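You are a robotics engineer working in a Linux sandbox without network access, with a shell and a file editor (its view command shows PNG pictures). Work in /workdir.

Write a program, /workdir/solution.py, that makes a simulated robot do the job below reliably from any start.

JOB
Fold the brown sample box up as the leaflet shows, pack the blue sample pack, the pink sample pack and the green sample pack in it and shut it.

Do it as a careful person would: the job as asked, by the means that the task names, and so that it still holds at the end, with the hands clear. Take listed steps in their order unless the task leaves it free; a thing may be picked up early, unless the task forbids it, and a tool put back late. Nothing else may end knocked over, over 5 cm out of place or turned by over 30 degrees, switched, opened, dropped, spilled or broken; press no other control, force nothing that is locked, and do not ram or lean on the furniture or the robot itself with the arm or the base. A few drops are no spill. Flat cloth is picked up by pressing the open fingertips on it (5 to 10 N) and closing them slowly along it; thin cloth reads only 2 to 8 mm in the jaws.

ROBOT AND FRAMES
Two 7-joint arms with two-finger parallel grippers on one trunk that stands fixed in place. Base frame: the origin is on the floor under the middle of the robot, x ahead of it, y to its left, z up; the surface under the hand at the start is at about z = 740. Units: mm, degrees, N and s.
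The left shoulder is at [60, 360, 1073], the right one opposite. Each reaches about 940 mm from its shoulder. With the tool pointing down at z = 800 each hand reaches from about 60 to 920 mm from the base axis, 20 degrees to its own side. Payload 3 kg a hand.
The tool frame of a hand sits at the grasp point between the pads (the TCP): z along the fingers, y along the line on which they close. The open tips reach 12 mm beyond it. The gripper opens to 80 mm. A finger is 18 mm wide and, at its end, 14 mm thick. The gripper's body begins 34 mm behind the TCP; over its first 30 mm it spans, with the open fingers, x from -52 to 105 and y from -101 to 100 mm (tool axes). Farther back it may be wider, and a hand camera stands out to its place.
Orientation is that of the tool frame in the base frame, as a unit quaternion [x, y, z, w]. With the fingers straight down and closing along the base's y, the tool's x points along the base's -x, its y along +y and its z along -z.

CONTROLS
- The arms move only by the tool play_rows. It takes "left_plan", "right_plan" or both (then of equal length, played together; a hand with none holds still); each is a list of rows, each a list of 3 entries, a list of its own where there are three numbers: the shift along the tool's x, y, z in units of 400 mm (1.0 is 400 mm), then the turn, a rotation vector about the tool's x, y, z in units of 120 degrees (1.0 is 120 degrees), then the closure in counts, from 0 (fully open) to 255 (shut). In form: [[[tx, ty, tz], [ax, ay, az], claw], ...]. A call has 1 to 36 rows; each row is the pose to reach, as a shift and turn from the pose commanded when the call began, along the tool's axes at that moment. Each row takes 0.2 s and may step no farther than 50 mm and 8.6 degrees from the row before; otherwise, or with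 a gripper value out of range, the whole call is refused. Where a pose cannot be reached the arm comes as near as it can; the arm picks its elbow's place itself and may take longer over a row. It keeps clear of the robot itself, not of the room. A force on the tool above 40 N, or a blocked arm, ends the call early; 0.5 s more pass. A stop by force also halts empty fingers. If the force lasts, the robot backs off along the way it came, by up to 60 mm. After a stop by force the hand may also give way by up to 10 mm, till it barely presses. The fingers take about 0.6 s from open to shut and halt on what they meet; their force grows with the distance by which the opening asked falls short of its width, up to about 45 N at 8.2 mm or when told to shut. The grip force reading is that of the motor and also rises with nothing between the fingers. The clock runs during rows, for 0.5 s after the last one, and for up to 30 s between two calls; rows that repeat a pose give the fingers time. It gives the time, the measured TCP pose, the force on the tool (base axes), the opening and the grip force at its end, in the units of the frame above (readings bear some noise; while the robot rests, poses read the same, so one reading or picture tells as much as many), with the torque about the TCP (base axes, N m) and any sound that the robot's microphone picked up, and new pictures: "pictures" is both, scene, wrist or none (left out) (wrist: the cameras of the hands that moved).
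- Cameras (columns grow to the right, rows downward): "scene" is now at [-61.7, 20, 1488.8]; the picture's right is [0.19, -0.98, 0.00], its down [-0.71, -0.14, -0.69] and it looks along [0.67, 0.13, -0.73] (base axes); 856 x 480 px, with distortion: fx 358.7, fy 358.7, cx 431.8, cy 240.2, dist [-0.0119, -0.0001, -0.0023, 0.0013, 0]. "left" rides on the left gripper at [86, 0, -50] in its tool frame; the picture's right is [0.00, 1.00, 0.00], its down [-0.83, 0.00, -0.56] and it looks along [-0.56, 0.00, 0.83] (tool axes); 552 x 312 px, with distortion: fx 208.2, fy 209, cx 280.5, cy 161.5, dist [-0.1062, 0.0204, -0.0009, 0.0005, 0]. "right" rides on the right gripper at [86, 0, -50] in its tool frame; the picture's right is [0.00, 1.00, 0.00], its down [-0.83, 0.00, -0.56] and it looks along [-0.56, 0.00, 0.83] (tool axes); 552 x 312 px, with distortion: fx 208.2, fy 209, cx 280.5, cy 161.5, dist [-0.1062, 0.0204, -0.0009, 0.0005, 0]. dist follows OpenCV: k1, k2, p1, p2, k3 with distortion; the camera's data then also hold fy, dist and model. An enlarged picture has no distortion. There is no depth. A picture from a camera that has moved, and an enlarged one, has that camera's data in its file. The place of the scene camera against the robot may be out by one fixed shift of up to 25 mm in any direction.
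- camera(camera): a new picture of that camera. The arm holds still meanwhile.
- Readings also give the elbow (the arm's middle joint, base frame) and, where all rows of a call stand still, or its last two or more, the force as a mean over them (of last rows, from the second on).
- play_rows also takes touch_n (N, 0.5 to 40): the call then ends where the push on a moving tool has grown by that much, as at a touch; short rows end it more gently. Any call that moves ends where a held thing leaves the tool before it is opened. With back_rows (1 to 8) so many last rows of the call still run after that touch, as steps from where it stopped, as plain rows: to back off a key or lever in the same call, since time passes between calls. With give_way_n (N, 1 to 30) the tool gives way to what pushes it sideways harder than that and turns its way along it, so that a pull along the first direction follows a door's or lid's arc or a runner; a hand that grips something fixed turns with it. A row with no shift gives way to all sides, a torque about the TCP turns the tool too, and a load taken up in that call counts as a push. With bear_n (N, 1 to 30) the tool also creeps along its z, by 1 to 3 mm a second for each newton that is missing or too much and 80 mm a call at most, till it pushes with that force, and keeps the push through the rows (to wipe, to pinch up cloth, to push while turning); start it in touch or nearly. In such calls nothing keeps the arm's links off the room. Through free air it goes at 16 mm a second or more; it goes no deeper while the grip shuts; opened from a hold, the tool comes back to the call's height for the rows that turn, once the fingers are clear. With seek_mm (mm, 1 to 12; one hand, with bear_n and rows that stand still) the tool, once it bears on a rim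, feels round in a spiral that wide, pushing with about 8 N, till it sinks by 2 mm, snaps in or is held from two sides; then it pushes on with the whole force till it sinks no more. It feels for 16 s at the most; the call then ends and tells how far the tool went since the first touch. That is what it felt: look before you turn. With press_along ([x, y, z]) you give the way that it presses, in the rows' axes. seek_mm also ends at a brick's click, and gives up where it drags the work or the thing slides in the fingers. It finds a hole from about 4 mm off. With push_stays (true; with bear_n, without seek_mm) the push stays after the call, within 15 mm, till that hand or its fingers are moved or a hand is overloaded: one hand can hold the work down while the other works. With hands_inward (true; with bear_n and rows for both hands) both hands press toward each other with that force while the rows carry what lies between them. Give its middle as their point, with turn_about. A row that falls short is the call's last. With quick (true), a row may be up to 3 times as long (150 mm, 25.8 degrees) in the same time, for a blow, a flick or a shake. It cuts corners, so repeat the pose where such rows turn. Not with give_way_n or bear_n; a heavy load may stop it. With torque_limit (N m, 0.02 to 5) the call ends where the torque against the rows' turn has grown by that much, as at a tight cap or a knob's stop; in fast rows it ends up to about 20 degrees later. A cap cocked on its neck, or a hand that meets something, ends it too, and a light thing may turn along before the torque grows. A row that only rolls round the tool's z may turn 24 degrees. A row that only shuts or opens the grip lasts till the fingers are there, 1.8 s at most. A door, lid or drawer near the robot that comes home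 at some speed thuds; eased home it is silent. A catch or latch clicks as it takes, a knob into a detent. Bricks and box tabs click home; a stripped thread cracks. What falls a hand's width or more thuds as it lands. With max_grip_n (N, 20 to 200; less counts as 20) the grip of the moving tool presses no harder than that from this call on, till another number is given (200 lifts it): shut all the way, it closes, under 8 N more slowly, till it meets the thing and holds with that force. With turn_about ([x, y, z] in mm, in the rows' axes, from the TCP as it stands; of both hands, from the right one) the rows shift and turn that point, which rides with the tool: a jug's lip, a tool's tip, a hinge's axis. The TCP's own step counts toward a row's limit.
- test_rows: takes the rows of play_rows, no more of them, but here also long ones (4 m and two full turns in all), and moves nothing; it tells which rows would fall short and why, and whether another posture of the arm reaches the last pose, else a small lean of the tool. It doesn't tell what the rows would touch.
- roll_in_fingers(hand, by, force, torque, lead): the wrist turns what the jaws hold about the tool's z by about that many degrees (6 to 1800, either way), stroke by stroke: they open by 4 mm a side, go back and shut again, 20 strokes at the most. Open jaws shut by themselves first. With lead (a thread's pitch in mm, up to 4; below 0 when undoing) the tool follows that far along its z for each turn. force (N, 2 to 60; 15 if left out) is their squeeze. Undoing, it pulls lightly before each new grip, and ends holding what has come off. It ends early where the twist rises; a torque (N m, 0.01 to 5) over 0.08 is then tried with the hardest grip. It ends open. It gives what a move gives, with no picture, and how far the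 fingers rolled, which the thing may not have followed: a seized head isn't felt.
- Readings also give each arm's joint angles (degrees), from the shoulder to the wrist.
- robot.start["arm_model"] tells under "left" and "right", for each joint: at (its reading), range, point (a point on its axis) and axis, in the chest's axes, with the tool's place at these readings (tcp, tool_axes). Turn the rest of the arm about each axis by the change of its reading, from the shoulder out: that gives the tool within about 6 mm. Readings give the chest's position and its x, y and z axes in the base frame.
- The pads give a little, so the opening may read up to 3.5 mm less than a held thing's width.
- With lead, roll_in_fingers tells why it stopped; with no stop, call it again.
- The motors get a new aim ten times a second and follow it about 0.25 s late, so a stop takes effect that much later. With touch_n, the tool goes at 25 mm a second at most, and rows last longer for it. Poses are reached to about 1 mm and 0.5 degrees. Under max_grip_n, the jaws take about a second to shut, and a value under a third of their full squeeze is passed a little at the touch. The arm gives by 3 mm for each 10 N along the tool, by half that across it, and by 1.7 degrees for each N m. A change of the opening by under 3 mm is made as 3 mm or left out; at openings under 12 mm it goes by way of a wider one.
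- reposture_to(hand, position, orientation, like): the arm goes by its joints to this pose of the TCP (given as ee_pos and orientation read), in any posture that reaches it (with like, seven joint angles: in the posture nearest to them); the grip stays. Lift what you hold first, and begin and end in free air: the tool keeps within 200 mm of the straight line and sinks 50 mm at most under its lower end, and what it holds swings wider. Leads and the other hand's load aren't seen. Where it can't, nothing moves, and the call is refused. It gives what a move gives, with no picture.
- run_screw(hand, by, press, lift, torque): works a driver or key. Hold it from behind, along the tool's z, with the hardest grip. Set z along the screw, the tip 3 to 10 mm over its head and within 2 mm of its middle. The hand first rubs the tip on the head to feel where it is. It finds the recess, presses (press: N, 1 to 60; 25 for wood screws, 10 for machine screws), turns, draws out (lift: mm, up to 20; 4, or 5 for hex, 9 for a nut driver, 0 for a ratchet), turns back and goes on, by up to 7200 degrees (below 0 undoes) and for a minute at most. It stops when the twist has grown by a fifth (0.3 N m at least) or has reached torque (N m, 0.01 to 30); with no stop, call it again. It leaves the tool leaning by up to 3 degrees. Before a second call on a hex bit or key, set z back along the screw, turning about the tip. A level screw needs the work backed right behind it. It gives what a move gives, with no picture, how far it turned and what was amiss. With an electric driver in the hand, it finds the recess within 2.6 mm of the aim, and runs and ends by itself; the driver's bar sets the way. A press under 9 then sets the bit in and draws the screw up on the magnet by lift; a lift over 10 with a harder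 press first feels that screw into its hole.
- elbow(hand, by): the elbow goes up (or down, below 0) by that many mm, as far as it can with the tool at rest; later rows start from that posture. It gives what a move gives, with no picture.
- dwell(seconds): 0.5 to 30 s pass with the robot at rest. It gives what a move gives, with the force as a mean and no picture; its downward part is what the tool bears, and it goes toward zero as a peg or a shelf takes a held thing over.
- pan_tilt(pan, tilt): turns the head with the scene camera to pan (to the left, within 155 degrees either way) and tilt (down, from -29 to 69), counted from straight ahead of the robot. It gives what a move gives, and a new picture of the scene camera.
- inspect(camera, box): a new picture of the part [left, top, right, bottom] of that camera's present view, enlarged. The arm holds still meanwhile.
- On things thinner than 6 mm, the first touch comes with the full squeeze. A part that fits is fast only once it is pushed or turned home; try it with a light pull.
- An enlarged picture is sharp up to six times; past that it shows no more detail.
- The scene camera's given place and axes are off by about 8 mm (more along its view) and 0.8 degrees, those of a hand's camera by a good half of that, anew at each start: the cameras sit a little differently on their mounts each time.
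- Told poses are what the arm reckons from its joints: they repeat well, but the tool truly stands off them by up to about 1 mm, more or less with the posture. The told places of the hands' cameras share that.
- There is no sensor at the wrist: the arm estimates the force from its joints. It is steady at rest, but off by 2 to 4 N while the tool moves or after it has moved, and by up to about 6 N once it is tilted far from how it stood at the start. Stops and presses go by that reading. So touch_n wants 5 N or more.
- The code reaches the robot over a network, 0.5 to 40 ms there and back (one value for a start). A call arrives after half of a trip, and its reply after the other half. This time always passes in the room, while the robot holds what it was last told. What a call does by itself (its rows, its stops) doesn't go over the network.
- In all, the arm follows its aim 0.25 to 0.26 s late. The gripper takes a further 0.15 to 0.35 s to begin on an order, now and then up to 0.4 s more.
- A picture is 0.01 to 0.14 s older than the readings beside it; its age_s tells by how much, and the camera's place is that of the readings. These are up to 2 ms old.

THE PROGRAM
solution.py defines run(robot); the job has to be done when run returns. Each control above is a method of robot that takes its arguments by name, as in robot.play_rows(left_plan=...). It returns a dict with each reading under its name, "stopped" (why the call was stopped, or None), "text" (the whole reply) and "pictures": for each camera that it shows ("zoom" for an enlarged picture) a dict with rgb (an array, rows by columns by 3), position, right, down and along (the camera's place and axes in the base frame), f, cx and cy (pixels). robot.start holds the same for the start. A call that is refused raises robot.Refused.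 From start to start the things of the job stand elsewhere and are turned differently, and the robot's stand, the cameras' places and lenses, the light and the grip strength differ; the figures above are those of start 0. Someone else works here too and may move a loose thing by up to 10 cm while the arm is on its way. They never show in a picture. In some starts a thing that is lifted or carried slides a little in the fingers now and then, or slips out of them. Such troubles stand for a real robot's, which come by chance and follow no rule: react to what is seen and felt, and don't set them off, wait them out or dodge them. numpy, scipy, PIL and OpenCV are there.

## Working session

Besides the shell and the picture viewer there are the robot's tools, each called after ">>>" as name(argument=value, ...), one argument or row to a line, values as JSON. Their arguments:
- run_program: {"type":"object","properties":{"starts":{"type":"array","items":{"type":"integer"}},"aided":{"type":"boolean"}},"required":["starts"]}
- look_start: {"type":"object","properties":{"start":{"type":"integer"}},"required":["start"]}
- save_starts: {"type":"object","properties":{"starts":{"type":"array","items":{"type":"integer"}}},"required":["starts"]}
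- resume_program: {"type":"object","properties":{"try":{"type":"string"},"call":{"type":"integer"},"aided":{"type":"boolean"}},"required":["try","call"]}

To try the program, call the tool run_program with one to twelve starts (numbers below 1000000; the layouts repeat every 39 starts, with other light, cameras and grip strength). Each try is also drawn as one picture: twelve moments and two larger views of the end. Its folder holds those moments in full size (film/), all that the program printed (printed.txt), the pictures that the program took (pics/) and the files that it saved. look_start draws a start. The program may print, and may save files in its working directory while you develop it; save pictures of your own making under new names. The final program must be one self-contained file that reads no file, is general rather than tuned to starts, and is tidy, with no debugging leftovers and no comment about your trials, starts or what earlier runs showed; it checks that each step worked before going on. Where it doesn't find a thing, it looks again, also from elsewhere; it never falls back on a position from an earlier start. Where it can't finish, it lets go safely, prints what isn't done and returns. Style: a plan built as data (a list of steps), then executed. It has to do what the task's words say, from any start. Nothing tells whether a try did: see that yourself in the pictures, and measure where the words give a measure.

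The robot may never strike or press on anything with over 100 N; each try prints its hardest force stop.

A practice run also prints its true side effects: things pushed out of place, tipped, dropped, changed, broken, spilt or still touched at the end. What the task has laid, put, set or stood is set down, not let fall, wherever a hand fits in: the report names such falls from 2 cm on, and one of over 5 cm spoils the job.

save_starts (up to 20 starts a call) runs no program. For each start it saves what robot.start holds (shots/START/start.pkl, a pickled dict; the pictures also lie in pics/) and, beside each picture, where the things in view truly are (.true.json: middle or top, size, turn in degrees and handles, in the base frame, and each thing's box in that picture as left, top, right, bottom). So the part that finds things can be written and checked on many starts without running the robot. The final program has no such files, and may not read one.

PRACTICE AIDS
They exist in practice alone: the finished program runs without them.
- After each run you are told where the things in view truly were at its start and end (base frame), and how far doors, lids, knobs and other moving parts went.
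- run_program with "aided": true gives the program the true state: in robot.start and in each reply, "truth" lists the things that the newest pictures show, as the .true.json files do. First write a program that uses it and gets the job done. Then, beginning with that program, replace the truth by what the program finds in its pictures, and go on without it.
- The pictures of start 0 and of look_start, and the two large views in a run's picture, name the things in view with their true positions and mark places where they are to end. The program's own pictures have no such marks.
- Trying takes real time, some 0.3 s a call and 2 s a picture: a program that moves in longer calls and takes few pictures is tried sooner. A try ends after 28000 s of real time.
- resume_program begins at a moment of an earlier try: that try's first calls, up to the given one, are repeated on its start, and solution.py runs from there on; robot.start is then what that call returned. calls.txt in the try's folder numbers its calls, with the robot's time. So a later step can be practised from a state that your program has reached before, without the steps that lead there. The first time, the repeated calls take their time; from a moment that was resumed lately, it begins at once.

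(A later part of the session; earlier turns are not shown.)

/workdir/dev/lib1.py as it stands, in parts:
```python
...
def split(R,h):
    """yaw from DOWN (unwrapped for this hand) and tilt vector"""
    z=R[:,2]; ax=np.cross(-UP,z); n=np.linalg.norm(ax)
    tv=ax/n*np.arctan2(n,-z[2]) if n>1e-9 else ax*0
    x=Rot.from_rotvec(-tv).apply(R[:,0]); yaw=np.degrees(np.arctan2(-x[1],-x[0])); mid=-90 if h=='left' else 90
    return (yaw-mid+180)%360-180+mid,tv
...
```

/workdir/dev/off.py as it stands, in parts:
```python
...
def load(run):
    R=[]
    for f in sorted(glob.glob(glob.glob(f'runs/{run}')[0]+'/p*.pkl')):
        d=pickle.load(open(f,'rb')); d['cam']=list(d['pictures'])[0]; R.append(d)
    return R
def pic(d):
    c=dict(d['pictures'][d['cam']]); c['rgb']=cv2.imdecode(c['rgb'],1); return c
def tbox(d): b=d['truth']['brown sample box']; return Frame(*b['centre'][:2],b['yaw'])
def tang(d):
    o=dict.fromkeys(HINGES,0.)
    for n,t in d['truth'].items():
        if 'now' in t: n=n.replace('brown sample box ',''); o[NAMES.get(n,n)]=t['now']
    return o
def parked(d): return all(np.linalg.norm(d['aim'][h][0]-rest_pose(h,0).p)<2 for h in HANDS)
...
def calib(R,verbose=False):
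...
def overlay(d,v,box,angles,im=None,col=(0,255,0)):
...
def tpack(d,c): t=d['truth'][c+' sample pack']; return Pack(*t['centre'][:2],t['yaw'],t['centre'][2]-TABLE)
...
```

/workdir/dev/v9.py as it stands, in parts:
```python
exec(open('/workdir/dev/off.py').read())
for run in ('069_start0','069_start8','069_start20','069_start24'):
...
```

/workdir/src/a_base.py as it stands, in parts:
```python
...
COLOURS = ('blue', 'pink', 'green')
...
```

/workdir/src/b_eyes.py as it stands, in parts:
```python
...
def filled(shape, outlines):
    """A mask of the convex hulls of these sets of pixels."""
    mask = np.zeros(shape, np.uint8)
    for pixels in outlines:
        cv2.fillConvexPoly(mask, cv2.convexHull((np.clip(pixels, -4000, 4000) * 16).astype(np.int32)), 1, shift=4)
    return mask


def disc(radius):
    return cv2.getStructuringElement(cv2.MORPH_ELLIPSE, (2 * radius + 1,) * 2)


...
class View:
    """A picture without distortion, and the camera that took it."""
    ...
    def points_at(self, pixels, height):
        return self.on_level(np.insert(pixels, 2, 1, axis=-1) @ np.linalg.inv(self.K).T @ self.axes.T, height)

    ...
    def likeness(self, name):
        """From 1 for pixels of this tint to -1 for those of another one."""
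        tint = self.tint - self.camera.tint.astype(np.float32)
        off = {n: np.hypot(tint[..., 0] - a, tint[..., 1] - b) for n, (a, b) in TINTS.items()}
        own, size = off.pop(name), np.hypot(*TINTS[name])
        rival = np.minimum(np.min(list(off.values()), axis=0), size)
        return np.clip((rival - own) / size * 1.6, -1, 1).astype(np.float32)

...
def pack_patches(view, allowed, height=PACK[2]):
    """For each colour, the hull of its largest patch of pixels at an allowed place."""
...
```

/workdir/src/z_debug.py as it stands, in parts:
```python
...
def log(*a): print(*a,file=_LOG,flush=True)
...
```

```bash
cd /workdir && sh() { grep -A$3 -m1 "$2" runs/070_start$1/log.txt | sed -E 's/ (NS|FS|NFE|FFE)[0-9]+//g; s/ FW89 WT.. IW..//' | cut -c1-190; }; sh 57 "shut the lid" 22; sh 59 "shut the lid" 14;  sh 46 "shut the lid" 17
```

```text
386 t750 shut the lid 
      387 L[-0.2 -95.0 64.2] f[-0.2 -1.6 1.8] w0.0 g24 R[-0.5 268.0 66.8] f[2.1 -2.4 -1.2] w0.0 g24 box(569,-42,181) NBE88 FBE88 NW82 FW87 F53 BW37
      389 L[0.1 -94.2 57.6] f[1.4 -2.8 9.4] w0.0 g24 box(569,-42,181) NBE88 FBE88 NW82 FW87 F53 BW37
      390 L[0.1 -94.2 57.6] f[1.7 -3.4 11.3] w0.0 g23 box(569,-42,181) NBE88 FBE88 NW82 FW87 F53 BW37
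      391 R[0.2 24.5 126.4] f[2.3 1.0 -2.0] w0.0 g23 box(569,-42,181) NBE88 FBE90 NW84 FW87 F53 BW90 L43
      392 R[0.0 37.8 113.7] f[2.3 -1.4 -2.3] w0.0 g23 box(569,-42,181) NBE88 FBE90 FW90 WT85 IW94 NW84 FW87 F53 BW90 L43
      393 R[-0.1 71.5 70.9] f[3.3 0.0 -1.2] w59.9 g0 box(569,-42,181) NBE90 FBE90 FW90 WT85 IW94 NW84 FW87 F53 BW90 L47
      394 L[0.2 -142.2 197.9] f[-0.2 -1.2 1.2] w0.0 g24 box(569,-38,181) NBE90 FBE90 FW90 WT85 IW94 NW84 FW87 F53 BW90 L44
      395 L[-0.4 -69.3 148.6] f[-0.1 -3.1 3.8] w0.0 g23 box(569,-37,181) NBE90 FBE90 NW84 FW87 F85 BW90 L45
      396 L[-1.0 -83.6 64.8] f[-0.6 -3.9 4.8] w0.0 g23 R[-0.5 59.1 64.0] f[1.5 3.2 2.0] w59.8 g0 box(569,-38,181) NBE90 FBE90 FW90 WT85 IW94 NW84 FW87 F111 BW90 L74
      397 L[0.4 -131.7 97.8] f[-0.2 -0.8 0.7] w0.0 g23 box(569,-37,181) NBE90 FBE90 NW87 FW87 F94 BW90 L75
   ! 398 stopped in row 4 (right hand): the force on the tool passed its limit at 43 N (the readings are from after the stop); th
      398 R[-2.8 53.2 71.5] f[1.7 -1.9 1.8] w60.3 g1 box(569,-32,181) NBE90 FBE90 NW87 FW87 F61 BW90 L75
   TROUBLE stopped in row 4 (right hand): the force on the tool passed its limit at 43 N (the readings are from after the stop); the commanded pose is now the measured one
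      399 R[-1.9 63.2 130.2] f[2.1 -0.2 0.7] w59.9 g0 box(569,-32,181) NBE90 FBE88 NW84 FW87 F60 BW76 L54
      400 L[0.4 -152.0 154.1] f[0.9 -0.7 0.2] w0.0 g24 box(569,-32,181) NBE88 FBE88 NW84 FW87 F60 BW76 L54
      401 L[90.4 -545.3 191.2] f[0.6 -0.6 2.7] w0.0 g23 box(569,-32,181) NBE88 FBE88 NW84 FW87 F60 BW76 L55
      402 R[109.0 453.7 194.5] f[2.2 -1.3 0.1] w59.9 g0 box(569,-32,181) NBE88 FBE88 NW82 FW87 F60 BW49 L40
end 404
378 t714 shut the lid 
      379 L[-0.0 -94.2 65.0] f[3.4 0.2 1.1] w0.0 g27 R[-0.6 269.0 65.3] f[1.8 0.3 -0.1] w0.0 g32 box(648,-41,180) NBE89 FBE89 NW90 FW87 F54 BW38
      381 L[-0.0 -94.9 55.8] f[2.3 1.2 6.1] w0.0 g27 box(648,-41,180) NBE89 FBE89 NW90 FW87 F54 BW38
      382 L[-0.0 -94.9 55.6] f[3.5 1.0 9.1] w0.0 g26 box(648,-41,180) NBE89 FBE89 NW90 FW87 F54 BW38
      383 L[-0.0 -94.9 55.6] f[4.2 0.6 11.3] w0.0 g27 box(648,-41,180) NBE89 FBE89 NW90 FW87 F54 BW38
      384 R[-0.2 24.8 124.2] f[1.4 2.6 -1.0] w0.0 g33 box(648,-41,180) NBE90 FBE89 NW90 FW87 F54 BW90 L46
      385 R[-0.5 37.9 111.4] f[1.7 0.6 2.3] w0.0 g32 box(648,-41,180) NBE90 FBE89 FW90 WT84 IW95 NW90 FW87 F54 BW90 L46
   ! 386 stopped in row 9 (left hand): the force on the tool passed its limit at 40 N (the readings are from after the stop); the
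      386 R[-0.5 72.9 70.8] f[0.2 1.0 2.6] w59.5 g0 box(648,-41,180) NBE90 FBE90 NW90 FW87 F54 BW90 L49
   TROUBLE stopped in row 9 (left hand): the force on the tool passed its limit at 40 N (the readings are from after the stop); the commanded pose is now the measured one
      387 R[0.0 116.0 111.5] f[1.6 -0.4 1.5] w59.5 g0 box(648,-41,180) NBE89 FBE89 NW90 FW87 F54 BW72 L31
      388 L[-0.7 -133.6 101.4] f[2.8 0.4 0.4] w0.0 g0 box(648,-41,180) NBE89 FBE89 NW90 FW87 F54 BW72 L31
      389 R[176.0 459.5 191.2] f[1.1 1.1 -1.2] w59.5 g0 box(648,-41,180) NBE89 FBE89 NW90 FW87 F54 BW46 L31
      390 L[182.4 -541.1 191.7] f[-1.2 -0.8 1.6] w0.0 g0 box(648,-41,180) NBE89 FBE89 NW90 FW87 F54 BW46 L23
393 t742 shut the lid #2 <- box(648,-41,180) NBE89 FBE89 NW90 FW87 F54 BW46 L23 err(0.0,0.5,-0.5) F+104
317 t608 shut the lid 
      318 L[-0.4 -94.2 64.2] f[1.1 1.1 1.7] w0.0 g23 R[-0.3 267.6 66.3] f[-2.4 1.1 -1.1] w0.0 g25 box(578,-44,178) NBE88 FBE88 NW90 FW86 F54 BW37
      320 L[-0.5 -95.0 55.6] f[-0.6 -0.2 4.9] w0.0 g23 box(578,-44,178) NBE88 FBE88 NW90 FW86 F54 BW37
      321 L[-0.5 -94.9 55.4] f[0.8 -0.8 11.3] w0.0 g23 box(578,-44,178) NBE88 FBE88 NW90 FW86 F54 BW37
      322 R[-0.7 24.6 125.6] f[-2.5 4.1 -0.3] w0.0 g24 box(578,-44,178) NBE88 FBE90 NW90 FW86 F54 BW90 L44
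      323 R[0.0 37.7 113.3] f[-1.3 2.4 0.2] w0.0 g24 box(579,-44,178) NBE88 FBE90 NW90 FW86 F54 BW90 L44
      324 R[-0.2 71.9 71.1] f[-2.0 3.7 1.0] w60.8 g0 box(579,-44,178) NBE90 FBE90 FW90 WT85 IW94 NW90 FW86 F53 BW90 L48
      325 L[0.7 -142.9 198.2] f[0.3 1.1 1.2] w0.0 g23 box(579,-42,178) NBE90 FBE90 FW90 WT85 IW94 NW90 FW86 F53 BW90 L47
      326 L[0.1 -70.4 148.3] f[-1.2 -1.4 3.0] w0.0 g23 box(579,-42,178) NBE90 FBE90 NW90 FW86 F72 BW90 L48
      327 L[-0.3 -83.8 63.5] f[1.3 -1.8 5.1] w0.0 g23 R[-0.5 58.8 63.0] f[0.4 3.7 1.5] w60.4 g0 box(579,-42,178) NBE90 FBE90 NW90 FW87 F99 BW89 L79
      328 L[0.0 -131.7 98.3] f[1.7 -0.2 -0.1] w0.0 g23 box(579,-41,178) NBE89 FBE89 NW90 FW87 F94 BW88 L80
      329 R[-0.6 53.2 57.3] f[0.3 2.6 8.6] w60.0 g0 box(579,-41,178) NBE92 FBE92 NW90 FW88 F88 BW90 L92
      330 L[128.6 -539.2 190.1] f[-0.4 2.2 1.7] w0.0 g23 box(579,-41,178) NBE91 FBE92 NW90 FW88 F88 BW90 L92
      331 R[-0.1 67.5 135.2] f[-1.2 0.3 -0.5] w60.0 g0 box(579,-41,178) NBE90 FBE90 NW90 FW88 F86 BW89 L94
      332 R[92.6 459.6 190.4] f[-0.6 0.2 -0.4] w60.0 g0 box(579,-41,178) NBE90 FBE90 NW90 FW88 F86 BW89 L94
    ok box(579,-41,178) NBE90 FBE90 NW90 FW88 F86 BW89 L94  b(-49,1,12,-90) p(-9,3,12,-90) g(41,3,12,-90) err(1.1,1.0,0.1) F-12
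end 335
```

View /workdir/runs/070_start57/film.png

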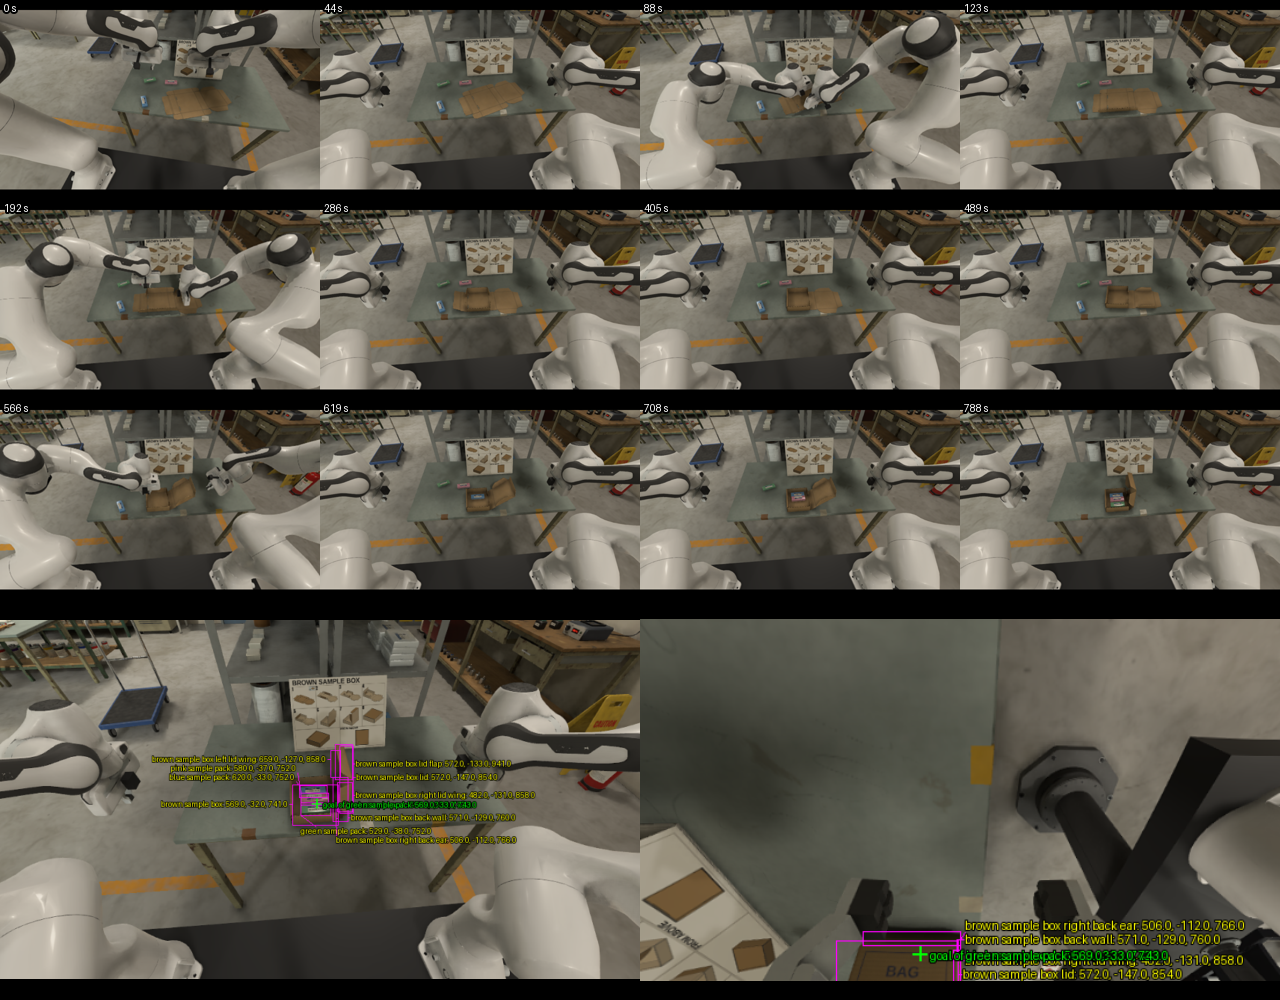

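```bash
cd /workdir && sh() { grep -A$3 -m1 "$2" runs/070_start$1/log.txt | sed -E 's/ (NS|FS|NFE|FFE|NBE|FBE|FW|WT|IW|NW|F|BW)[0-9]+//g' | cut -c1-200; }; sh 57 "pack the pink" 16; sh 57 "pack the green" 13; sh 67 "clear the packs" 13; sh 60 "pack the pink" 12; grep -B3 -A3 "would meet" runs/070_start57/log.txt | cut -c1-180; python3 - <<'E'
import pickle,numpy as np
L=pickle.load(open('dev/lay.pkl','rb')); print(type(L), L[0] if not isinstance(L,dict) else list(L.items())[0])
E
```

```text
293 t600 pack the pink pack 
      294 L[-193.1 -116.0 189.5] f[0.2 -1.2 -0.4] w0.0 g22 box(571,-39,181)
      295 L[-213.0 -88.4 43.1] f[0.8 -2.3 0.3] w0.0 g23 box(571,-39,181)
      296 L[-213.0 -89.2 32.9] f[1.0 -1.6 1.2] w0.0 g22 box(571,-39,181)
      297 L[-213.0 -89.2 32.8] f[0.4 -1.5 4.3] w0.0 g22 box(571,-39,181)
      298 L[-175.5 -105.1 32.8] f[-2.8 -0.3 4.0] w0.0 g23 box(571,-39,181)
      299 L[-175.1 -106.4 40.5] f[-1.5 -0.9 -1.1] w0.0 g22 box(571,-39,181)
      300 L[-174.3 -105.1 91.7] f[-0.8 -1.3 0.6] w0.0 g22 box(571,-39,181)
      301 L[79.2 -514.8 189.9] f[0.1 -0.4 0.6] w0.0 g23 box(571,-39,181)
      302 L[95.8 -541.6 189.8] f[-1.9 -0.9 1.0] w0.0 g24 box(571,-39,181)
      305 L[-174.7 -104.3 89.0] f[-0.2 -0.2 0.5] w59.8 g0 box(571,-39,181)
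      307 L[-173.0 -105.4 63.7] f[0.3 -0.8 1.1] w59.8 g0 box(571,-39,181)
      309 L[-173.8 -105.7 37.5] f[-0.3 -0.7 1.1] w62.8 g0 box(571,-39,181)
      310 L[-173.9 -105.5 19.2] f[-0.1 -1.5 1.5] w62.8 g0 box(571,-39,181)
      311 L[-173.9 -105.5 19.2] f[-0.2 -1.6 1.5] w40.0 g22 box(571,-39,181)
   ! 312 stopped in row 4 (left hand): the held thing left the tool; the commanded pose is now the measured one
      312 L[-156.9 -96.3 80.2] f[-0.6 -0.4 1.5] w9.7 g0 box(571,-39,181)
344 t684 pack the green pack 
      345 L[-217.8 -273.9 89.5] f[0.1 -0.4 2.0] w59.8 g0 box(571,-39,181)
      347 L[-216.4 -275.3 63.8] f[-0.5 -1.4 1.1] w59.8 g0 box(571,-39,181)
      349 L[-215.6 -275.6 36.6] f[0.2 -1.6 1.1] w62.6 g0 box(571,-39,181)
      350 L[-215.1 -276.1 18.7] f[-0.5 -1.3 1.1] w62.6 g0 box(571,-39,181)
      351 L[-215.1 -276.0 18.9] f[-0.5 -1.3 1.0] w40.0 g23 box(571,-39,181)
   ! 352 stopped in row 6 (left hand): the held thing left the tool; the commanded pose is now the measured one
      352 L[-137.7 -190.6 45.4] f[-0.6 -1.1 2.0] w5.2 g0 box(571,-39,181)
      353 L[41.8 4.2 80.1] f[-0.6 -2.5 0.1] w0.0 g11 box(570,-42,181)
   TROUBLE the green pack is not in the fingers
      354 L[42.1 3.2 140.6] f[0.4 -1.4 0.7] w0.0 g11 box(570,-42,181)
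      355 L[95.8 -542.3 189.6] f[0.5 -0.4 1.5] w0.0 g10 box(570,-42,181)
358 t708 pack the green pack #2 <- box(570,-42,181) err(0.2,-1.6,-0.2)  b(-59,3,12,-89) p(-19,5,12,-89) g(-172,-226,9,-70)
      359 L[-172.2 -230.0 89.2] f[0.1 0.2 1.7] w60.1 g0 box(570,-42,181)
25 t39 clear the packs off the work place 
      26 L[-19.4 -344.1 89.4] f[0.7 1.5 -0.5] w59.9 g0 box(566,-166,194) 
      28 L[-16.8 -342.8 64.5] f[-0.5 2.0 -0.2] w59.9 g0 box(566,-166,194) 
      30 L[-17.6 -342.9 37.2] f[-0.7 1.3 -1.0] w63.0 g0 box(566,-166,194) 
      31 L[-17.4 -342.6 19.4] f[-0.6 -0.1 -0.2] w63.0 g0 box(566,-166,194) 
      32 L[-17.4 -342.7 19.5] f[-0.7 -0.0 -0.4] w39.8 g25 box(566,-166,194) 
   ! 33 stopped in row 4 (left hand): the held thing left the tool; the commanded pose is now the measured one
      33 L[-19.6 -353.4 44.7] f[0.0 0.2 -2.3] w0.0 g19 box(566,-166,194) 
      34 L[-28.8 -410.3 45.8] f[-1.2 0.7 -0.4] w0.0 g19 box(566,-166,194) 
   TROUBLE the blue pack is not in the fingers
      35 L[-28.0 -409.9 105.8] f[0.6 1.2 -0.5] w0.0 g19 box(566,-166,194) 
      36 L[-61.7 -672.3 191.0] f[-1.7 0.0 0.7] w0.0 g19 box(566,-166,194) 
39 t57 clear the packs off the work place #2 <- box(566,-166,194)  err(1.0,-1.6,-0.4)  b(-17,-342,9,-54) p(-138,-257,9,86) g(-247,-312,9,38)
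      40 L[-17.8 -344.6 89.1] f[0.5 1.0 -2.0] w59.4 g0 box(566,-166,194) 
315 t598 pack the pink pack 
   ! 316 left hand out of reach, approached as far as the arm can: row 17 (row 17: the arm is stretched; short by 25.0 mm and 3.0 degrees)
      316 L[-286.4 -130.7 189.6] f[1.7 1.2 -1.6] w0.0 g23 box(604,-51,180)
   TROUBLE left hand out of reach, approached as far as the arm can: row 17 (row 17: the arm is stretched; short by 25.0 mm and 3.0 degrees)
      317 L[-265.5 -139.9 245.3] f[2.0 -0.5 -3.4] w0.0 g23 box(604,-51,180)
      318 L[133.3 -552.4 189.7] f[1.6 0.4 -0.7] w0.0 g23 box(604,-51,180)
321 t610 pack the pink pack #2 <- box(604,-51,180) err(2.0,-1.0,0.3)  b(-38,2,12,-90) p(-172,-199,9,-90) g(24,-282,9,-90)
   ! 322 left hand out of reach, approached as far as the arm can: row 16 (row 16: the arm is stretched; short by 7.0 mm and 1.0 degrees)
      322 L[-285.1 -132.5 189.8] f[1.7 1.1 -2.9] w0.0 g23 box(604,-51,180)
   TROUBLE left hand out of reach, approached as far as the arm can: row 16 (row 16: the arm is stretched; short by 7.0 mm and 1.0 degrees)
      323 L[-265.1 -140.9 245.9] f[1.4 0.4 -3.2] w0.0 g23 box(604,-51,180)
      324 L[133.1 -551.7 190.2] f[1.3 1.6 -0.5] w0.0 g23 box(604,-51,180)
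327 t623 pack the pink pack #3 <- box(604,-51,180) err(2.0,-1.0,0.3)  b(-38,2,12,-90) p(-172,-199,9,-90) g(24,-282,9,-90)
      79 R[-156.3 12.3 17.6] f[2.1 -2.0 -0.7] w0.0 g24 box(569,-41,179) NS77 FS24
      80 R[-79.7 12.6 38.0] f[-2.0 -1.1 7.3] w0.0 g23 box(569,-42,179) NS77 FS135
      82 L[32.3 -8.3 97.7] f[-0.7 -0.5 0.3] w0.0 g0 R[-121.0 12.9 98.1] f[0.6 -1.7 0.5] w0.0 g24 box(568,-42,179) NS77 FS78
   ! 83 left hand out of reach, approached as far as the arm can: row 3 (row 3: the arm would meet the other arm; short by 25.0 mm and 0.0 degrees)
      83 L[33.1 -9.5 175.0] f[-0.5 -1.5 -0.4] w0.0 g0 R[-120.2 13.0 189.4] f[0.2 -1.8 0.5] w0.0 g23 box(568,-42,179) NS77 FS78
      84 R[-116.6 24.4 248.5] f[0.3 -1.5 -1.1] w0.0 g23 box(568,-42,179) NS77 FS78
      85 L[34.1 -21.9 234.1] f[-0.3 -0.9 -0.8] w0.0 g0 box(568,-42,179) NS77 FS78
<class 'dict'> (0, {'edge': np.float64(434.0), 'left': np.float64(510.0), 'box': (584.0, -14.0, 164.0), 'packs': {'blue': (631.0, 333.0, -32.0), 'pink': (495.0, 218.0, 74.0), 'green': (853.0, 239.0, -73.0)}, 'leaf': []})
```

```bash
cd /workdir && cat > dev/v10.py <<'E'
exec(open('/workdir/dev/off.py').read())
R=load('070_start60'); cams,b,views=calib(R)
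D=[d for d in R if 312<=d['n']<=326]
ims=[]
for d in D:
    print(d['n'],d['cam'],d['step'])
    if d['cam']=='scene':
        v=View(pic(d),cams['scene']); im=overlay(d,v,tbox(d),tang(d))
        P=pack_patches(v,lambda p:460<p[0]<490+650 and -800<p[1]<336)
        for c,h in P.items():
            cv2.polylines(im,[h.astype(int)],True,(0,255,255),1); print('  ',c,v.points_at(h,18).mean(0),cv2.contourArea(v.points_at(h,18)[:,:2].astype('f4')))
        ims.append(cv2.resize(im[60:280,200:560],None,fx=3,fy=3,interpolation=cv2.INTER_CUBIC))
cv2.imwrite('m.png',ims[0])
L=pickle.load(open('dev/lay.pkl','rb'))
print(sorted((round(min(np.linalg.norm(np.subtract(p[:2],(60,360))) for p in l['packs'].values())),k,int(l['edge'])) for k,l in L.items())[:12])
print(sorted((round(max(p[0] for p in l['packs'].values())-l['edge']),k) for k,l in L.items())[-8:])
print(sorted((round(max(np.linalg.norm(np.subtract(p[:2],(60,360))) for p in l['packs'].values())),k,int(l['edge'])) for k,l in L.items())[-12:])
print(sorted((int(l['edge'])) for k,l in L.items()))
E
python3 dev/v10.py
```

```text
314 scene pack the blue pack
   pink [1127.1 -162.7  758. ] 10221.041920332005
   green [573.2 228.9 758. ] 5234.392083531711
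   blue [640.3 -50.1 758. ] 4412.173285666489
315 zoom pack the blue pack
320 scene pack the pink pack
   pink [1124.9 -165.4  758. ] 6803.060901650228
   green [574.1 231.1 758. ] 5221.868293738458
   blue [640.4 -50.  758. ] 4403.179692994512
321 zoom pack the pink pack
326 scene pack the pink pack
   pink [772.6 139.3 758. ] 6057.326796661597
   green [575.7 228.9 758. ] 5321.693916532677
   blue [640.4 -49.9 758. ] 4403.165460418662
[(357, 15, 242), (388, 30, 346), (401, 33, 343), (415, 26, 338), (450, 2, 436), (454, 19, 429), (458, 0, 434), (461, 13, 332), (471, 24, 391), (480, 28, 388), (491, 5, 440), (493, 11, 380)]
[(383, 12), (383, 33), (389, 8), (402, 6), (406, 37), (412, 10), (419, 0), (430, 23)]
[(783, 37, 387), (786, 18, 433), (786, 32, 437), (792, 6, 386), (799, 36, 436), (801, 38, 483), (802, 0, 434), (806, 1, 537), (806, 20, 568), (808, 25, 442), (860, 23, 424), (878, 12, 484)]
[242, 332, 338, 343, 346, 380, 380, 382, 384, 386, 386, 386, 387, 388, 390, 390, 391, 424, 429, 429, 431, 433, 434, 436, 436, 436, 437, 437, 438, 440, 441, 442, 479, 480, 483, 484, 487, 537, 568]
```

View /workdir/m.png

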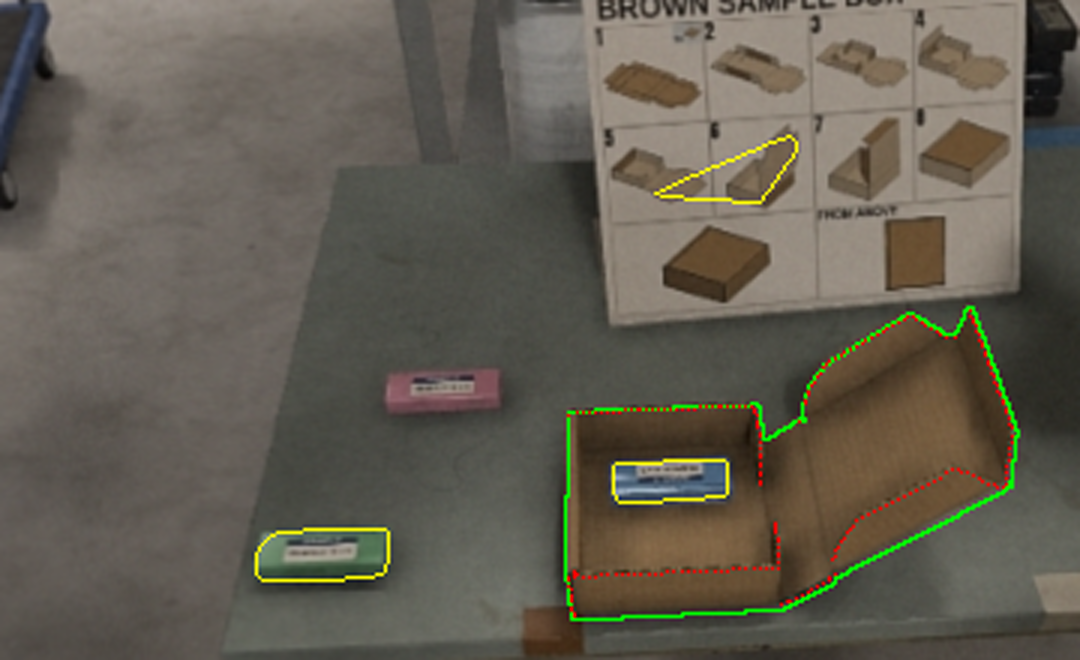

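```bash
cd /workdir && cat > dev/v11.py <<'E'
exec(open('/workdir/dev/off.py').read())
import collections
T=collections.defaultdict(list);F=collections.defaultdict(list)
for run in sorted(glob.glob('runs/070*')):
    R=load(run[5:]); cams,b,views=calib(R)
    pickle.dump({k:(c.error,c.tint) for k,c in cams.items()},open(run+'/cams.pk','wb'))
    for d in [d for d in R if d['cam']=='scene' and parked(d)][::3]+[d for d in R if d['cam']=='left']:
        v=View(pic(d),cams[d['cam']]); taken=np.zeros(v.shape,'u1')
        for colour in ('pink','green','blue'):
            lk=v.likeness(colour); px=cv2.medianBlur(((lk>0)&(taken==0)).astype('u1'),3)
            n,lab,st,_=cv2.connectedComponentsWithStats(cv2.dilate(px,disc(6)))
            tp=tpack(d,colour)
            for l in np.flatnonzero(st[1:,4]>250)+1:
                m=(lab==l)&(px>0); hull=cv2.convexHull(np.argwhere(m)[:,::-1].astype('f4'))[:,0]; P=v.points_at(hull,18); a=cv2.contourArea(P[:,:2].astype('f4')); c=P.mean(0)
                if not(1000<a<30000 and 220<c[0]<1200 and -800<c[1]<540): continue
                fill=lk[m].sum()/max(cv2.contourArea(hull),1); e=(round(a*fill),round(fill,2),round(a),run[-2:],d['n'],d['cam'],c[:2].round())
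                if np.linalg.norm(c[:2]-tp.origin[:2])<45: T[colour].append(e); taken|=cv2.dilate(filled(v.shape,[hull]),disc(1))
                else: F[colour].append(e)
for c in COLOURS:
    print(c,len(T[c]),len(F[c])); 
    for e in sorted(T[c],key=lambda e:e[0])[:5]: print('  T',e)
    print('  T fill',np.percentile([e[1] for e in T[c]],[0,1,10,50])*100)
    for e in sorted(F[c],key=lambda e:e[0])[-5:]: print('  F',e)
E
time python3 dev/v11.py
```

```text
blue 176 56
  T (758, np.float32(0.28), 2672, '57', 306, 'left', array([609., -46.]))
  T (846, np.float32(0.31), 2717, '57', 320, 'left', array([607., -41.]))
  T (957, np.float32(0.38), 2545, '71', 399, 'scene', array([634., -59.]))
  T (961, np.float32(0.38), 2539, '67', 315, 'scene', array([586., -59.]))
  T (969, np.float32(0.35), 2769, '41', 277, 'scene', array([622., -43.]))
  T fill [28.  31.7 43.  62. ]
  F (5433, np.float32(0.75), 7215, '54', 125, 'scene', array([ 963., -475.]))
  F (5433, np.float32(0.75), 7251, '54', 261, 'scene', array([ 963., -476.]))
  F (8696, np.float32(0.6), 14394, '41', 244, 'left', array([587., -96.]))
  F (10376, np.float32(0.55), 18896, '46', 255, 'left', array([ 613., -101.]))
  F (12715, np.float32(0.66), 19293, '60', 306, 'left', array([ 646., -109.]))
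pink 192 144
  T (750, np.float32(0.4), 1869, '57', 360, 'left', array([585., -85.]))
  T (1406, np.float32(0.72), 1963, '71', 73, 'left', array([736., 155.]))
  T (1458, np.float32(0.77), 1881, '41', 239, 'left', array([613., 278.]))
  T (1637, np.float32(0.54), 3036, '71', 71, 'left', array([726., 165.]))
  T (1772, np.float32(0.62), 2867, '41', 237, 'left', array([621., 271.]))
  T fill [39.  47.3 58.  68. ]
  F (3142, np.float32(0.86), 3651, '67', 48, 'left', array([616., 172.]))
  F (12876, np.float32(0.56), 23150, '46', 272, 'left', array([ 550., -110.]))
  F (13146, np.float32(0.45), 29463, '49', 253, 'left', array([ 552., -116.]))
  F (14069, np.float32(0.53), 26429, '60', 336, 'left', array([ 577., -118.]))
  F (14385, np.float32(0.58), 24895, '71', 366, 'left', array([542., -95.]))
green 177 14
  T (806, np.float32(0.66), 1213, '60', 29, 'left', array([635.,  54.]))
  T (1107, np.float32(0.39), 2817, '57', 375, 'scene', array([536., -47.]))
  T (1166, np.float32(0.43), 2740, '60', 380, 'scene', array([571., -45.]))
  T (1321, np.float32(0.44), 2980, '59', 392, 'scene', array([607., -48.]))
  T (1343, np.float32(0.4), 3328, '71', 399, 'scene', array([526., -50.]))
  T fill [39.  42.3 53.  64. ]
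  F (10376, np.float32(0.59), 17475, '46', 298, 'left', array([ 533., -102.]))
  F (11041, np.float32(0.57), 19204, '60', 362, 'left', array([ 561., -136.]))
  F (11088, np.float32(0.58), 19074, '41', 287, 'left', array([ 519., -121.]))
  F (11800, np.float32(0.6), 19607, '57', 367, 'left', array([ 525., -117.]))
  F (14146, np.float32(0.66), 21557, '67', 325, 'left', array([ 477., -103.]))
real	0m37.264s
user	0m38.872s
sys	0m1.800s
```

```bash
cd /workdir && cat > dev/v11.py <<'E'
exec(open('/workdir/dev/off.py').read())
import collections
T=collections.defaultdict(list);F=collections.defaultdict(list)
for run in sorted(glob.glob('runs/070*')):
    R=load(run[5:]); cams,b,views=calib(R); edge,left=[float(x) for x in open(run+'/log.txt').readline().split()[1:4:2]]
    for d in [d for d in R if d['cam']=='scene' and parked(d)]:
        v=View(pic(d),cams[d['cam']]); taken=np.zeros(v.shape,'u1')
        for colour in ('pink','green','blue'):
            lk=v.likeness(colour); px=cv2.medianBlur(((lk>0)&(taken==0)).astype('u1'),3)
            n,lab,st,_=cv2.connectedComponentsWithStats(cv2.dilate(px,disc(6)))
            tp=tpack(d,colour)
            for l in np.flatnonzero(st[1:,4]>250)+1:
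                m=(lab==l)&(px>0); hull=cv2.convexHull(np.argwhere(m)[:,::-1].astype('f4'))[:,0]; P=v.points_at(hull,18); a=cv2.contourArea(P[:,:2].astype('f4')); c=P.mean(0)
                if not(1000<a<30000 and edge-30<c[0]<edge+650 and -800<c[1]<left+40): continue
                fill=float(lk[m].sum()/max(cv2.contourArea(hull),1)); e=(round(a*fill),round(fill,2),round(a),run[-2:],d['n'],round(c[0]-edge),round(c[1]))
                if np.linalg.norm(c[:2]-tp.origin[:2])<45: T[colour].append(e); taken|=cv2.dilate(filled(v.shape,[hull]),disc(1))
                else: F[colour].append(e)
for c in COLOURS:
    print(c,len(T[c]),len(F[c])); 
    for e in sorted(T[c],key=lambda e:e[0])[:3]: print('  T',e)
    print('  T fill',np.percentile([e[1] for e in T[c]],[0,1,10,50])*100, 'maxarea',max(e[2] for e in T[c]))
    for e in sorted(F[c],key=lambda e:e[0])[-5:]: print('  F',e)
    print('  F fill',max([e[1] for e in F[c]],default=0),min([e[5] for e in F[c]],default=0))
E
time python3 dev/v11.py
```

```text
Traceback (most recent call last):
  File "/workdir/dev/v11.py", line 5, in <module>
    R=load(run[5:]); cams,b,views=calib(R); edge,left=[float(x) for x in open(run+'/log.txt').readline().split()[1:4:2]]
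                                                       ~~~~~^^^
ValueError: could not convert string to float: 'R[776.2'

real	0m2.343s
user	0m2.349s
sys	0m0.121s
```

```bash
cd /workdir && sed -i "s|open(run+'/log.txt').readline().split()|[l for l in open(run+'/log.txt') if l.startswith('edge')][0].split()|" dev/v11.py && time python3 dev/v11.py
```

```text
blue 277 0
  T (925, 0.37, 2530, '71', 381, 195, -53)
  T (937, 0.35, 2695, '71', 409, 189, -52)
  T (957, 0.38, 2545, '71', 399, 196, -59)
  T fill [35.  35.8 42.  61. ] maxarea 6076
  F fill 0 0
pink 278 151
  T (83, 0.07, 1182, '46', 334, 172, -51)
  T (2426, 0.56, 4349, '67', 343, 131, -51)
  T (2526, 0.55, 4615, '41', 305, 127, -33)
  T fill [ 7.  54.8 59.  67. ] maxarea 6369
  F (135, 0.02, 7893, '45', 3, 606, -329)
  F (144, 0.01, 19993, '45', 229, 613, -249)
  F (155, 0.01, 19844, '45', 102, 615, -266)
  F (157, 0.01, 25634, '45', 160, 616, -246)
  F (186, 0.01, 20001, '45', 172, 613, -255)
  F fill 0.04 530
green 277 0
  T (794, 0.35, 2251, '67', 343, 87, -38)
  T (830, 0.34, 2474, '67', 333, 90, -28)
  T (903, 0.4, 2260, '41', 305, 81, -37)
  T fill [30.  35.8 52.  59. ] maxarea 6005
  F fill 0 0
real	0m47.103s
user	0m50.120s
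sys	0m1.660s
```

```bash
cd /workdir && sh() { grep -A$3 -m1 "$2" runs/070_start$1/log.txt | sed -E 's/ (NS|FS|NFE|FFE|NBE|FBE|WT|IW)[0-9]+//g' | cut -c1-160; }; sh 54 "lift the front" 8; sh 54 "lift the front wall #2" 8; sh 54 "fold the far wing" 22;  sh 54 "fold the flap up #2" 7; sh 46 "fold the flap up" 6; sh 57 "near wing up #2" 12
```

```text
163 t301 lift the front wall 
      164 L[-8.0 -201.3 25.5] f[-1.6 -1.0 0.0] w0.0 g0 R[-0.2 35.2 19.7] f[-0.1 1.9 -1.2] w0.0 g34 box(439,-40,180)
      166 L[-6.9 -201.0 19.3] f[-0.9 -0.4 -0.6] w0.0 g0 R[-0.2 34.6 15.2] f[4.0 6.8 21.9] w0.0 g34 box(439,-40,180)
      167 L[-7.2 -195.8 25.1] f[-1.5 -0.6 -1.4] w0.0 g0 box(439,-40,180)
      168 L[-7.8 -188.2 23.2] f[-1.0 -2.2 -1.5] w0.0 g0 box(439,-40,180)
      169 L[-7.1 -133.7 112.2] f[-0.3 -1.8 -1.9] w0.0 g0 box(439,-40,180)
      170 L[-7.0 -208.9 117.6] f[-0.7 -1.8 -1.6] w0.0 g0 box(439,-40,180)
      171 R[0.2 35.7 94.1] f[0.3 0.3 -0.1] w0.0 g34 box(439,-40,180)
      172 L[-22.8 -539.3 195.4] f[-0.4 -1.0 -1.0] w0.0 g0 R[-32.6 461.7 190.0] f[-0.3 0.3 0.6] w0.0 g34 box(439,-40,180)
175 t326 lift the front wall #2 <- box(439,-40,180) err(2.2,2.1,-0.5) 
      176 L[-8.2 -201.6 19.2] f[-1.7 -1.8 -0.6] w0.0 g0 R[0.4 35.2 20.3] f[1.3 0.5 0.7] w0.0 g34 box(439,-40,180)
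      178 L[-7.5 -201.0 14.9] f[-1.1 -2.6 5.7] w0.0 g0 R[0.0 35.2 15.2] f[2.9 4.8 22.9] w0.0 g34 box(439,-40,180)
      179 L[-7.1 -195.0 14.9] f[-0.9 -2.6 2.1] w0.0 g0 box(439,-40,180)
      180 L[-7.1 -192.4 14.9] f[1.5 -13.6 4.9] w0.0 g0 box(439,-39,180)
      181 L[-7.5 -134.3 103.9] f[-1.8 -5.1 2.6] w0.0 g0 box(439,-40,180) FW52
      182 L[-7.7 -208.7 108.5] f[-1.8 0.2 -1.7] w0.0 g0 box(439,-40,180) FW21
      183 R[0.9 35.4 94.3] f[0.4 3.2 0.2] w0.0 g35 box(439,-40,180) FW21
      184 L[-24.2 -538.0 190.1] f[-1.7 0.5 -2.0] w0.0 g0 R[-33.1 462.0 189.8] f[-1.6 0.1 1.1] w0.0 g34 box(439,-40,180) FW21
237 t462 fold the far wing up 
      238 L[35.9 182.8 26.0] f[0.5 -2.0 3.1] w0.0 g34 R[-143.2 243.2 21.5] f[-1.4 1.8 -0.1] w0.0 g34 box(446,-41,178) FW89 NW91
      240 L[34.7 183.0 21.1] f[-1.2 -0.9 17.6] w0.0 g34 R[-143.0 243.8 15.0] f[-2.1 2.0 1.1] w0.0 g34 box(446,-41,178) FW89 NW91
      241 L[35.0 183.1 20.1] f[-1.1 -0.8 22.4] w0.0 g34 box(446,-41,178,t1) FW89 NW91
      242 L[34.9 183.6 19.8] f[-1.4 -0.1 23.8] w0.0 g34 box(446,-41,178,t1) FW89 NW91
      243 L[34.9 183.2 19.4] f[-1.2 -0.8 25.0] w0.0 g34 box(446,-41,178,t1) FW89 NW91
      244 R[-136.6 243.8 16.5] f[-1.0 1.2 1.3] w0.0 g34 box(446,-41,178,t1) FW89 NW91
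      245 R[-133.5 245.3 15.2] f[-6.2 4.6 0.7] w0.0 g34 box(446,-42,178,t1) FW89 NW91
      246 R[-115.9 243.4 45.4] f[-0.0 0.8 0.4] w0.0 g34 box(447,-42,176,t2) FW89 NW91 FW12 BW2
      247 R[-143.4 243.9 19.5] f[0.3 1.2 -0.1] w0.0 g34 box(447,-42,176,t2) FW89 NW91 FW12 BW2
      248 R[-77.0 243.2 25.7] f[-1.3 0.2 -0.7] w0.0 g34 box(447,-42,176,t2) FW89 NW91 FW12
      250 L[35.1 181.0 87.0] f[-0.9 0.3 -1.4] w0.0 g34 R[-107.9 243.6 92.9] f[-0.6 0.9 -2.2] w0.0 g35 box(446,-42,176) FW89 NW91 FW12
      251 L[-2.8 -539.7 189.6] f[-0.6 -1.1 -0.5] w0.0 g34 R[-33.3 461.6 190.8] f[0.6 -0.4 -0.3] w0.0 g34 box(446,-42,176) FW89 NW91 FW12
253 t500 fold the far wing up #2 <- box(446,-42,176) FW89 NW91 FW12 err(3.0,2.0,-0.5) 
   ! 254 stopped in row 23 (left hand): the force on the tool passed its limit at 40 N (the readings are from after the stop); th
      254 L[36.0 183.5 27.0] f[-0.6 1.1 1.9] w0.0 g0 R[-142.0 243.0 22.5] f[-0.1 1.3 -1.2] w0.0 g34 box(446,-42,176) FW89 NW91 FW12
   TROUBLE stopped in row 23 (left hand): the force on the tool passed its limit at 40 N (the readings are from after the stop); the commanded pose is now the m
      255 R[-138.3 255.6 81.5] f[0.7 2.2 -1.1] w0.0 g34 box(446,-42,176) FW89 NW91 FW12
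      256 L[35.8 169.9 85.2] f[0.1 -1.1 -1.1] w0.0 g0 box(446,-42,176) FW89 NW91 FW12
      257 L[21.2 -541.8 188.0] f[-1.5 -1.7 -1.1] w0.0 g0 box(446,-42,176) FW89 NW91 FW12
      258 R[-56.7 457.4 190.9] f[-0.2 2.0 1.1] w0.0 g34 box(446,-42,176) FW89 NW91 FW12
262 t520 fold the far wing up #3 <- box(446,-42,176) FW89 NW91 FW12 err(2.9,2.0,-0.5) 
      263 L[34.6 182.4 25.7] f[-1.5 -0.0 2.0] w0.0 g0 R[-143.3 242.7 19.2] f[-0.0 1.7 -0.6] w0.0 g35 box(446,-42,176) FW89 NW91 FW12
302 t605 fold the flap up #2 <- box(449,-42,171) FW89 NW91 FW99 err(2.9,1.6,-0.2) 
      303 L[0.8 177.4 23.4] f[0.7 -2.1 -0.9] w0.0 g0 R[-10.2 340.2 17.2] f[0.2 1.1 1.0] w0.0 g34 box(449,-42,171) FW89 NW91 FW99
      305 L[-0.6 176.9 16.2] f[2.2 -5.1 12.5] w0.0 g0 R[-10.0 340.6 12.4] f[0.5 2.0 8.8] w0.0 g35 box(450,-43,171) FW89 NW91 FW99
      306 L[-0.6 176.9 16.1] f[3.4 -4.9 19.8] w0.0 g0 box(450,-43,171) FW89 NW91 FW99
      307 L[-0.6 177.0 16.1] f[4.0 -5.8 22.0] w0.0 g0 box(450,-43,171) FW89 NW91 FW99
      308 R[-9.5 337.4 12.4] f[1.0 10.2 6.0] w0.0 g34 box(450,-43,171) FW89 NW91 FW99
      309 R[-9.8 335.8 12.3] f[2.8 22.3 8.1] w0.0 g34 box(450,-43,171) FW89 NW91 FW99
      310 R[-10.5 316.2 44.3] f[1.7 13.0 8.2] w0.0 g34 box(450,-42,171) FW89 NW91 FW99 F61
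213 t433 fold the flap up 
      214 L[-0.1 176.7 21.5] f[1.3 1.7 0.7] w0.0 g22 R[-10.1 339.5 16.9] f[-0.9 0.1 -0.6] w0.0 g25 box(578,-44,178) FW89 NW90 FW86
      216 L[-1.0 176.7 16.7] f[4.7 -2.4 14.5] w0.0 g22 R[-9.8 340.3 12.2] f[0.1 0.5 4.7] w0.0 g25 box(578,-44,178) FW89 NW90 FW86
      217 L[-1.0 176.7 16.5] f[6.6 -4.3 20.1] w0.0 g22 box(578,-44,178) FW89 NW90 FW86
      218 L[-1.0 176.7 16.5] f[7.4 -5.1 22.0] w0.0 g22 box(578,-44,178) FW89 NW90 FW86
      219 L[-1.1 176.7 16.5] f[8.1 -5.6 23.7] w0.0 g23 box(578,-44,178) FW89 NW90 FW86
      220 R[-10.0 335.9 12.3] f[-0.8 3.9 1.3] w0.0 g25 box(578,-44,178) FW89 NW90 FW86
200 t405 fold the near wing up #2 <- box(575,-44,179) FW89 err(0.5,-0.8,-0.1) 
      201 L[143.2 195.3 18.9] f[-0.5 -0.5 1.1] w0.0 g24 R[-44.8 253.5 23.0] f[1.4 -0.9 0.1] w0.0 g23 box(575,-44,179) FW89
      203 L[104.5 195.4 17.2] f[-0.4 -1.7 4.7] w0.0 g24 box(575,-44,179) FW89
      204 L[143.3 195.4 20.4] f[-0.8 -1.4 1.5] w0.0 g23 box(575,-44,179) FW89
      205 L[144.0 195.4 14.7] f[-1.0 -1.5 1.2] w0.0 g23 R[-45.0 254.2 15.9] f[4.8 0.2 14.2] w0.0 g23 box(575,-44,179) FW89
      206 R[-45.0 253.7 15.1] f[6.9 1.2 21.1] w0.0 g24 box(575,-44,179) FW89
      207 R[-45.1 253.7 15.1] f[6.9 1.0 21.7] w0.0 g23 box(575,-44,179) FW89
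      208 L[136.0 195.4 15.1] f[7.8 -4.3 3.2] w0.0 g23 box(577,-44,179) FW89
      209 L[116.4 195.2 45.6] f[-0.8 -1.7 0.0] w0.0 g24 box(580,-43,178) FW89 NW5
      210 L[143.6 195.0 16.4] f[-0.3 -1.0 0.3] w0.0 g23 box(580,-43,178) FW89 NW5
      211 L[77.2 196.9 24.7] f[-1.3 0.9 9.2] w0.0 g23 box(598,-42,175) FW89 NW141
      213 L[107.4 195.0 87.0] f[-1.2 -0.7 0.8] w0.0 g24 R[-45.1 253.5 86.9] f[0.4 -0.1 -1.2] w0.0 g24 box(597,-42,175) FW89 NW82
      214 L[115.6 -543.2 189.9] f[-0.8 -0.6 0.7] w0.0 g23 R[96.8 457.0 190.0] f[0.5 -0.6 -0.6] w0.0 g24 box(597,-42,175) FW89 NW82
```

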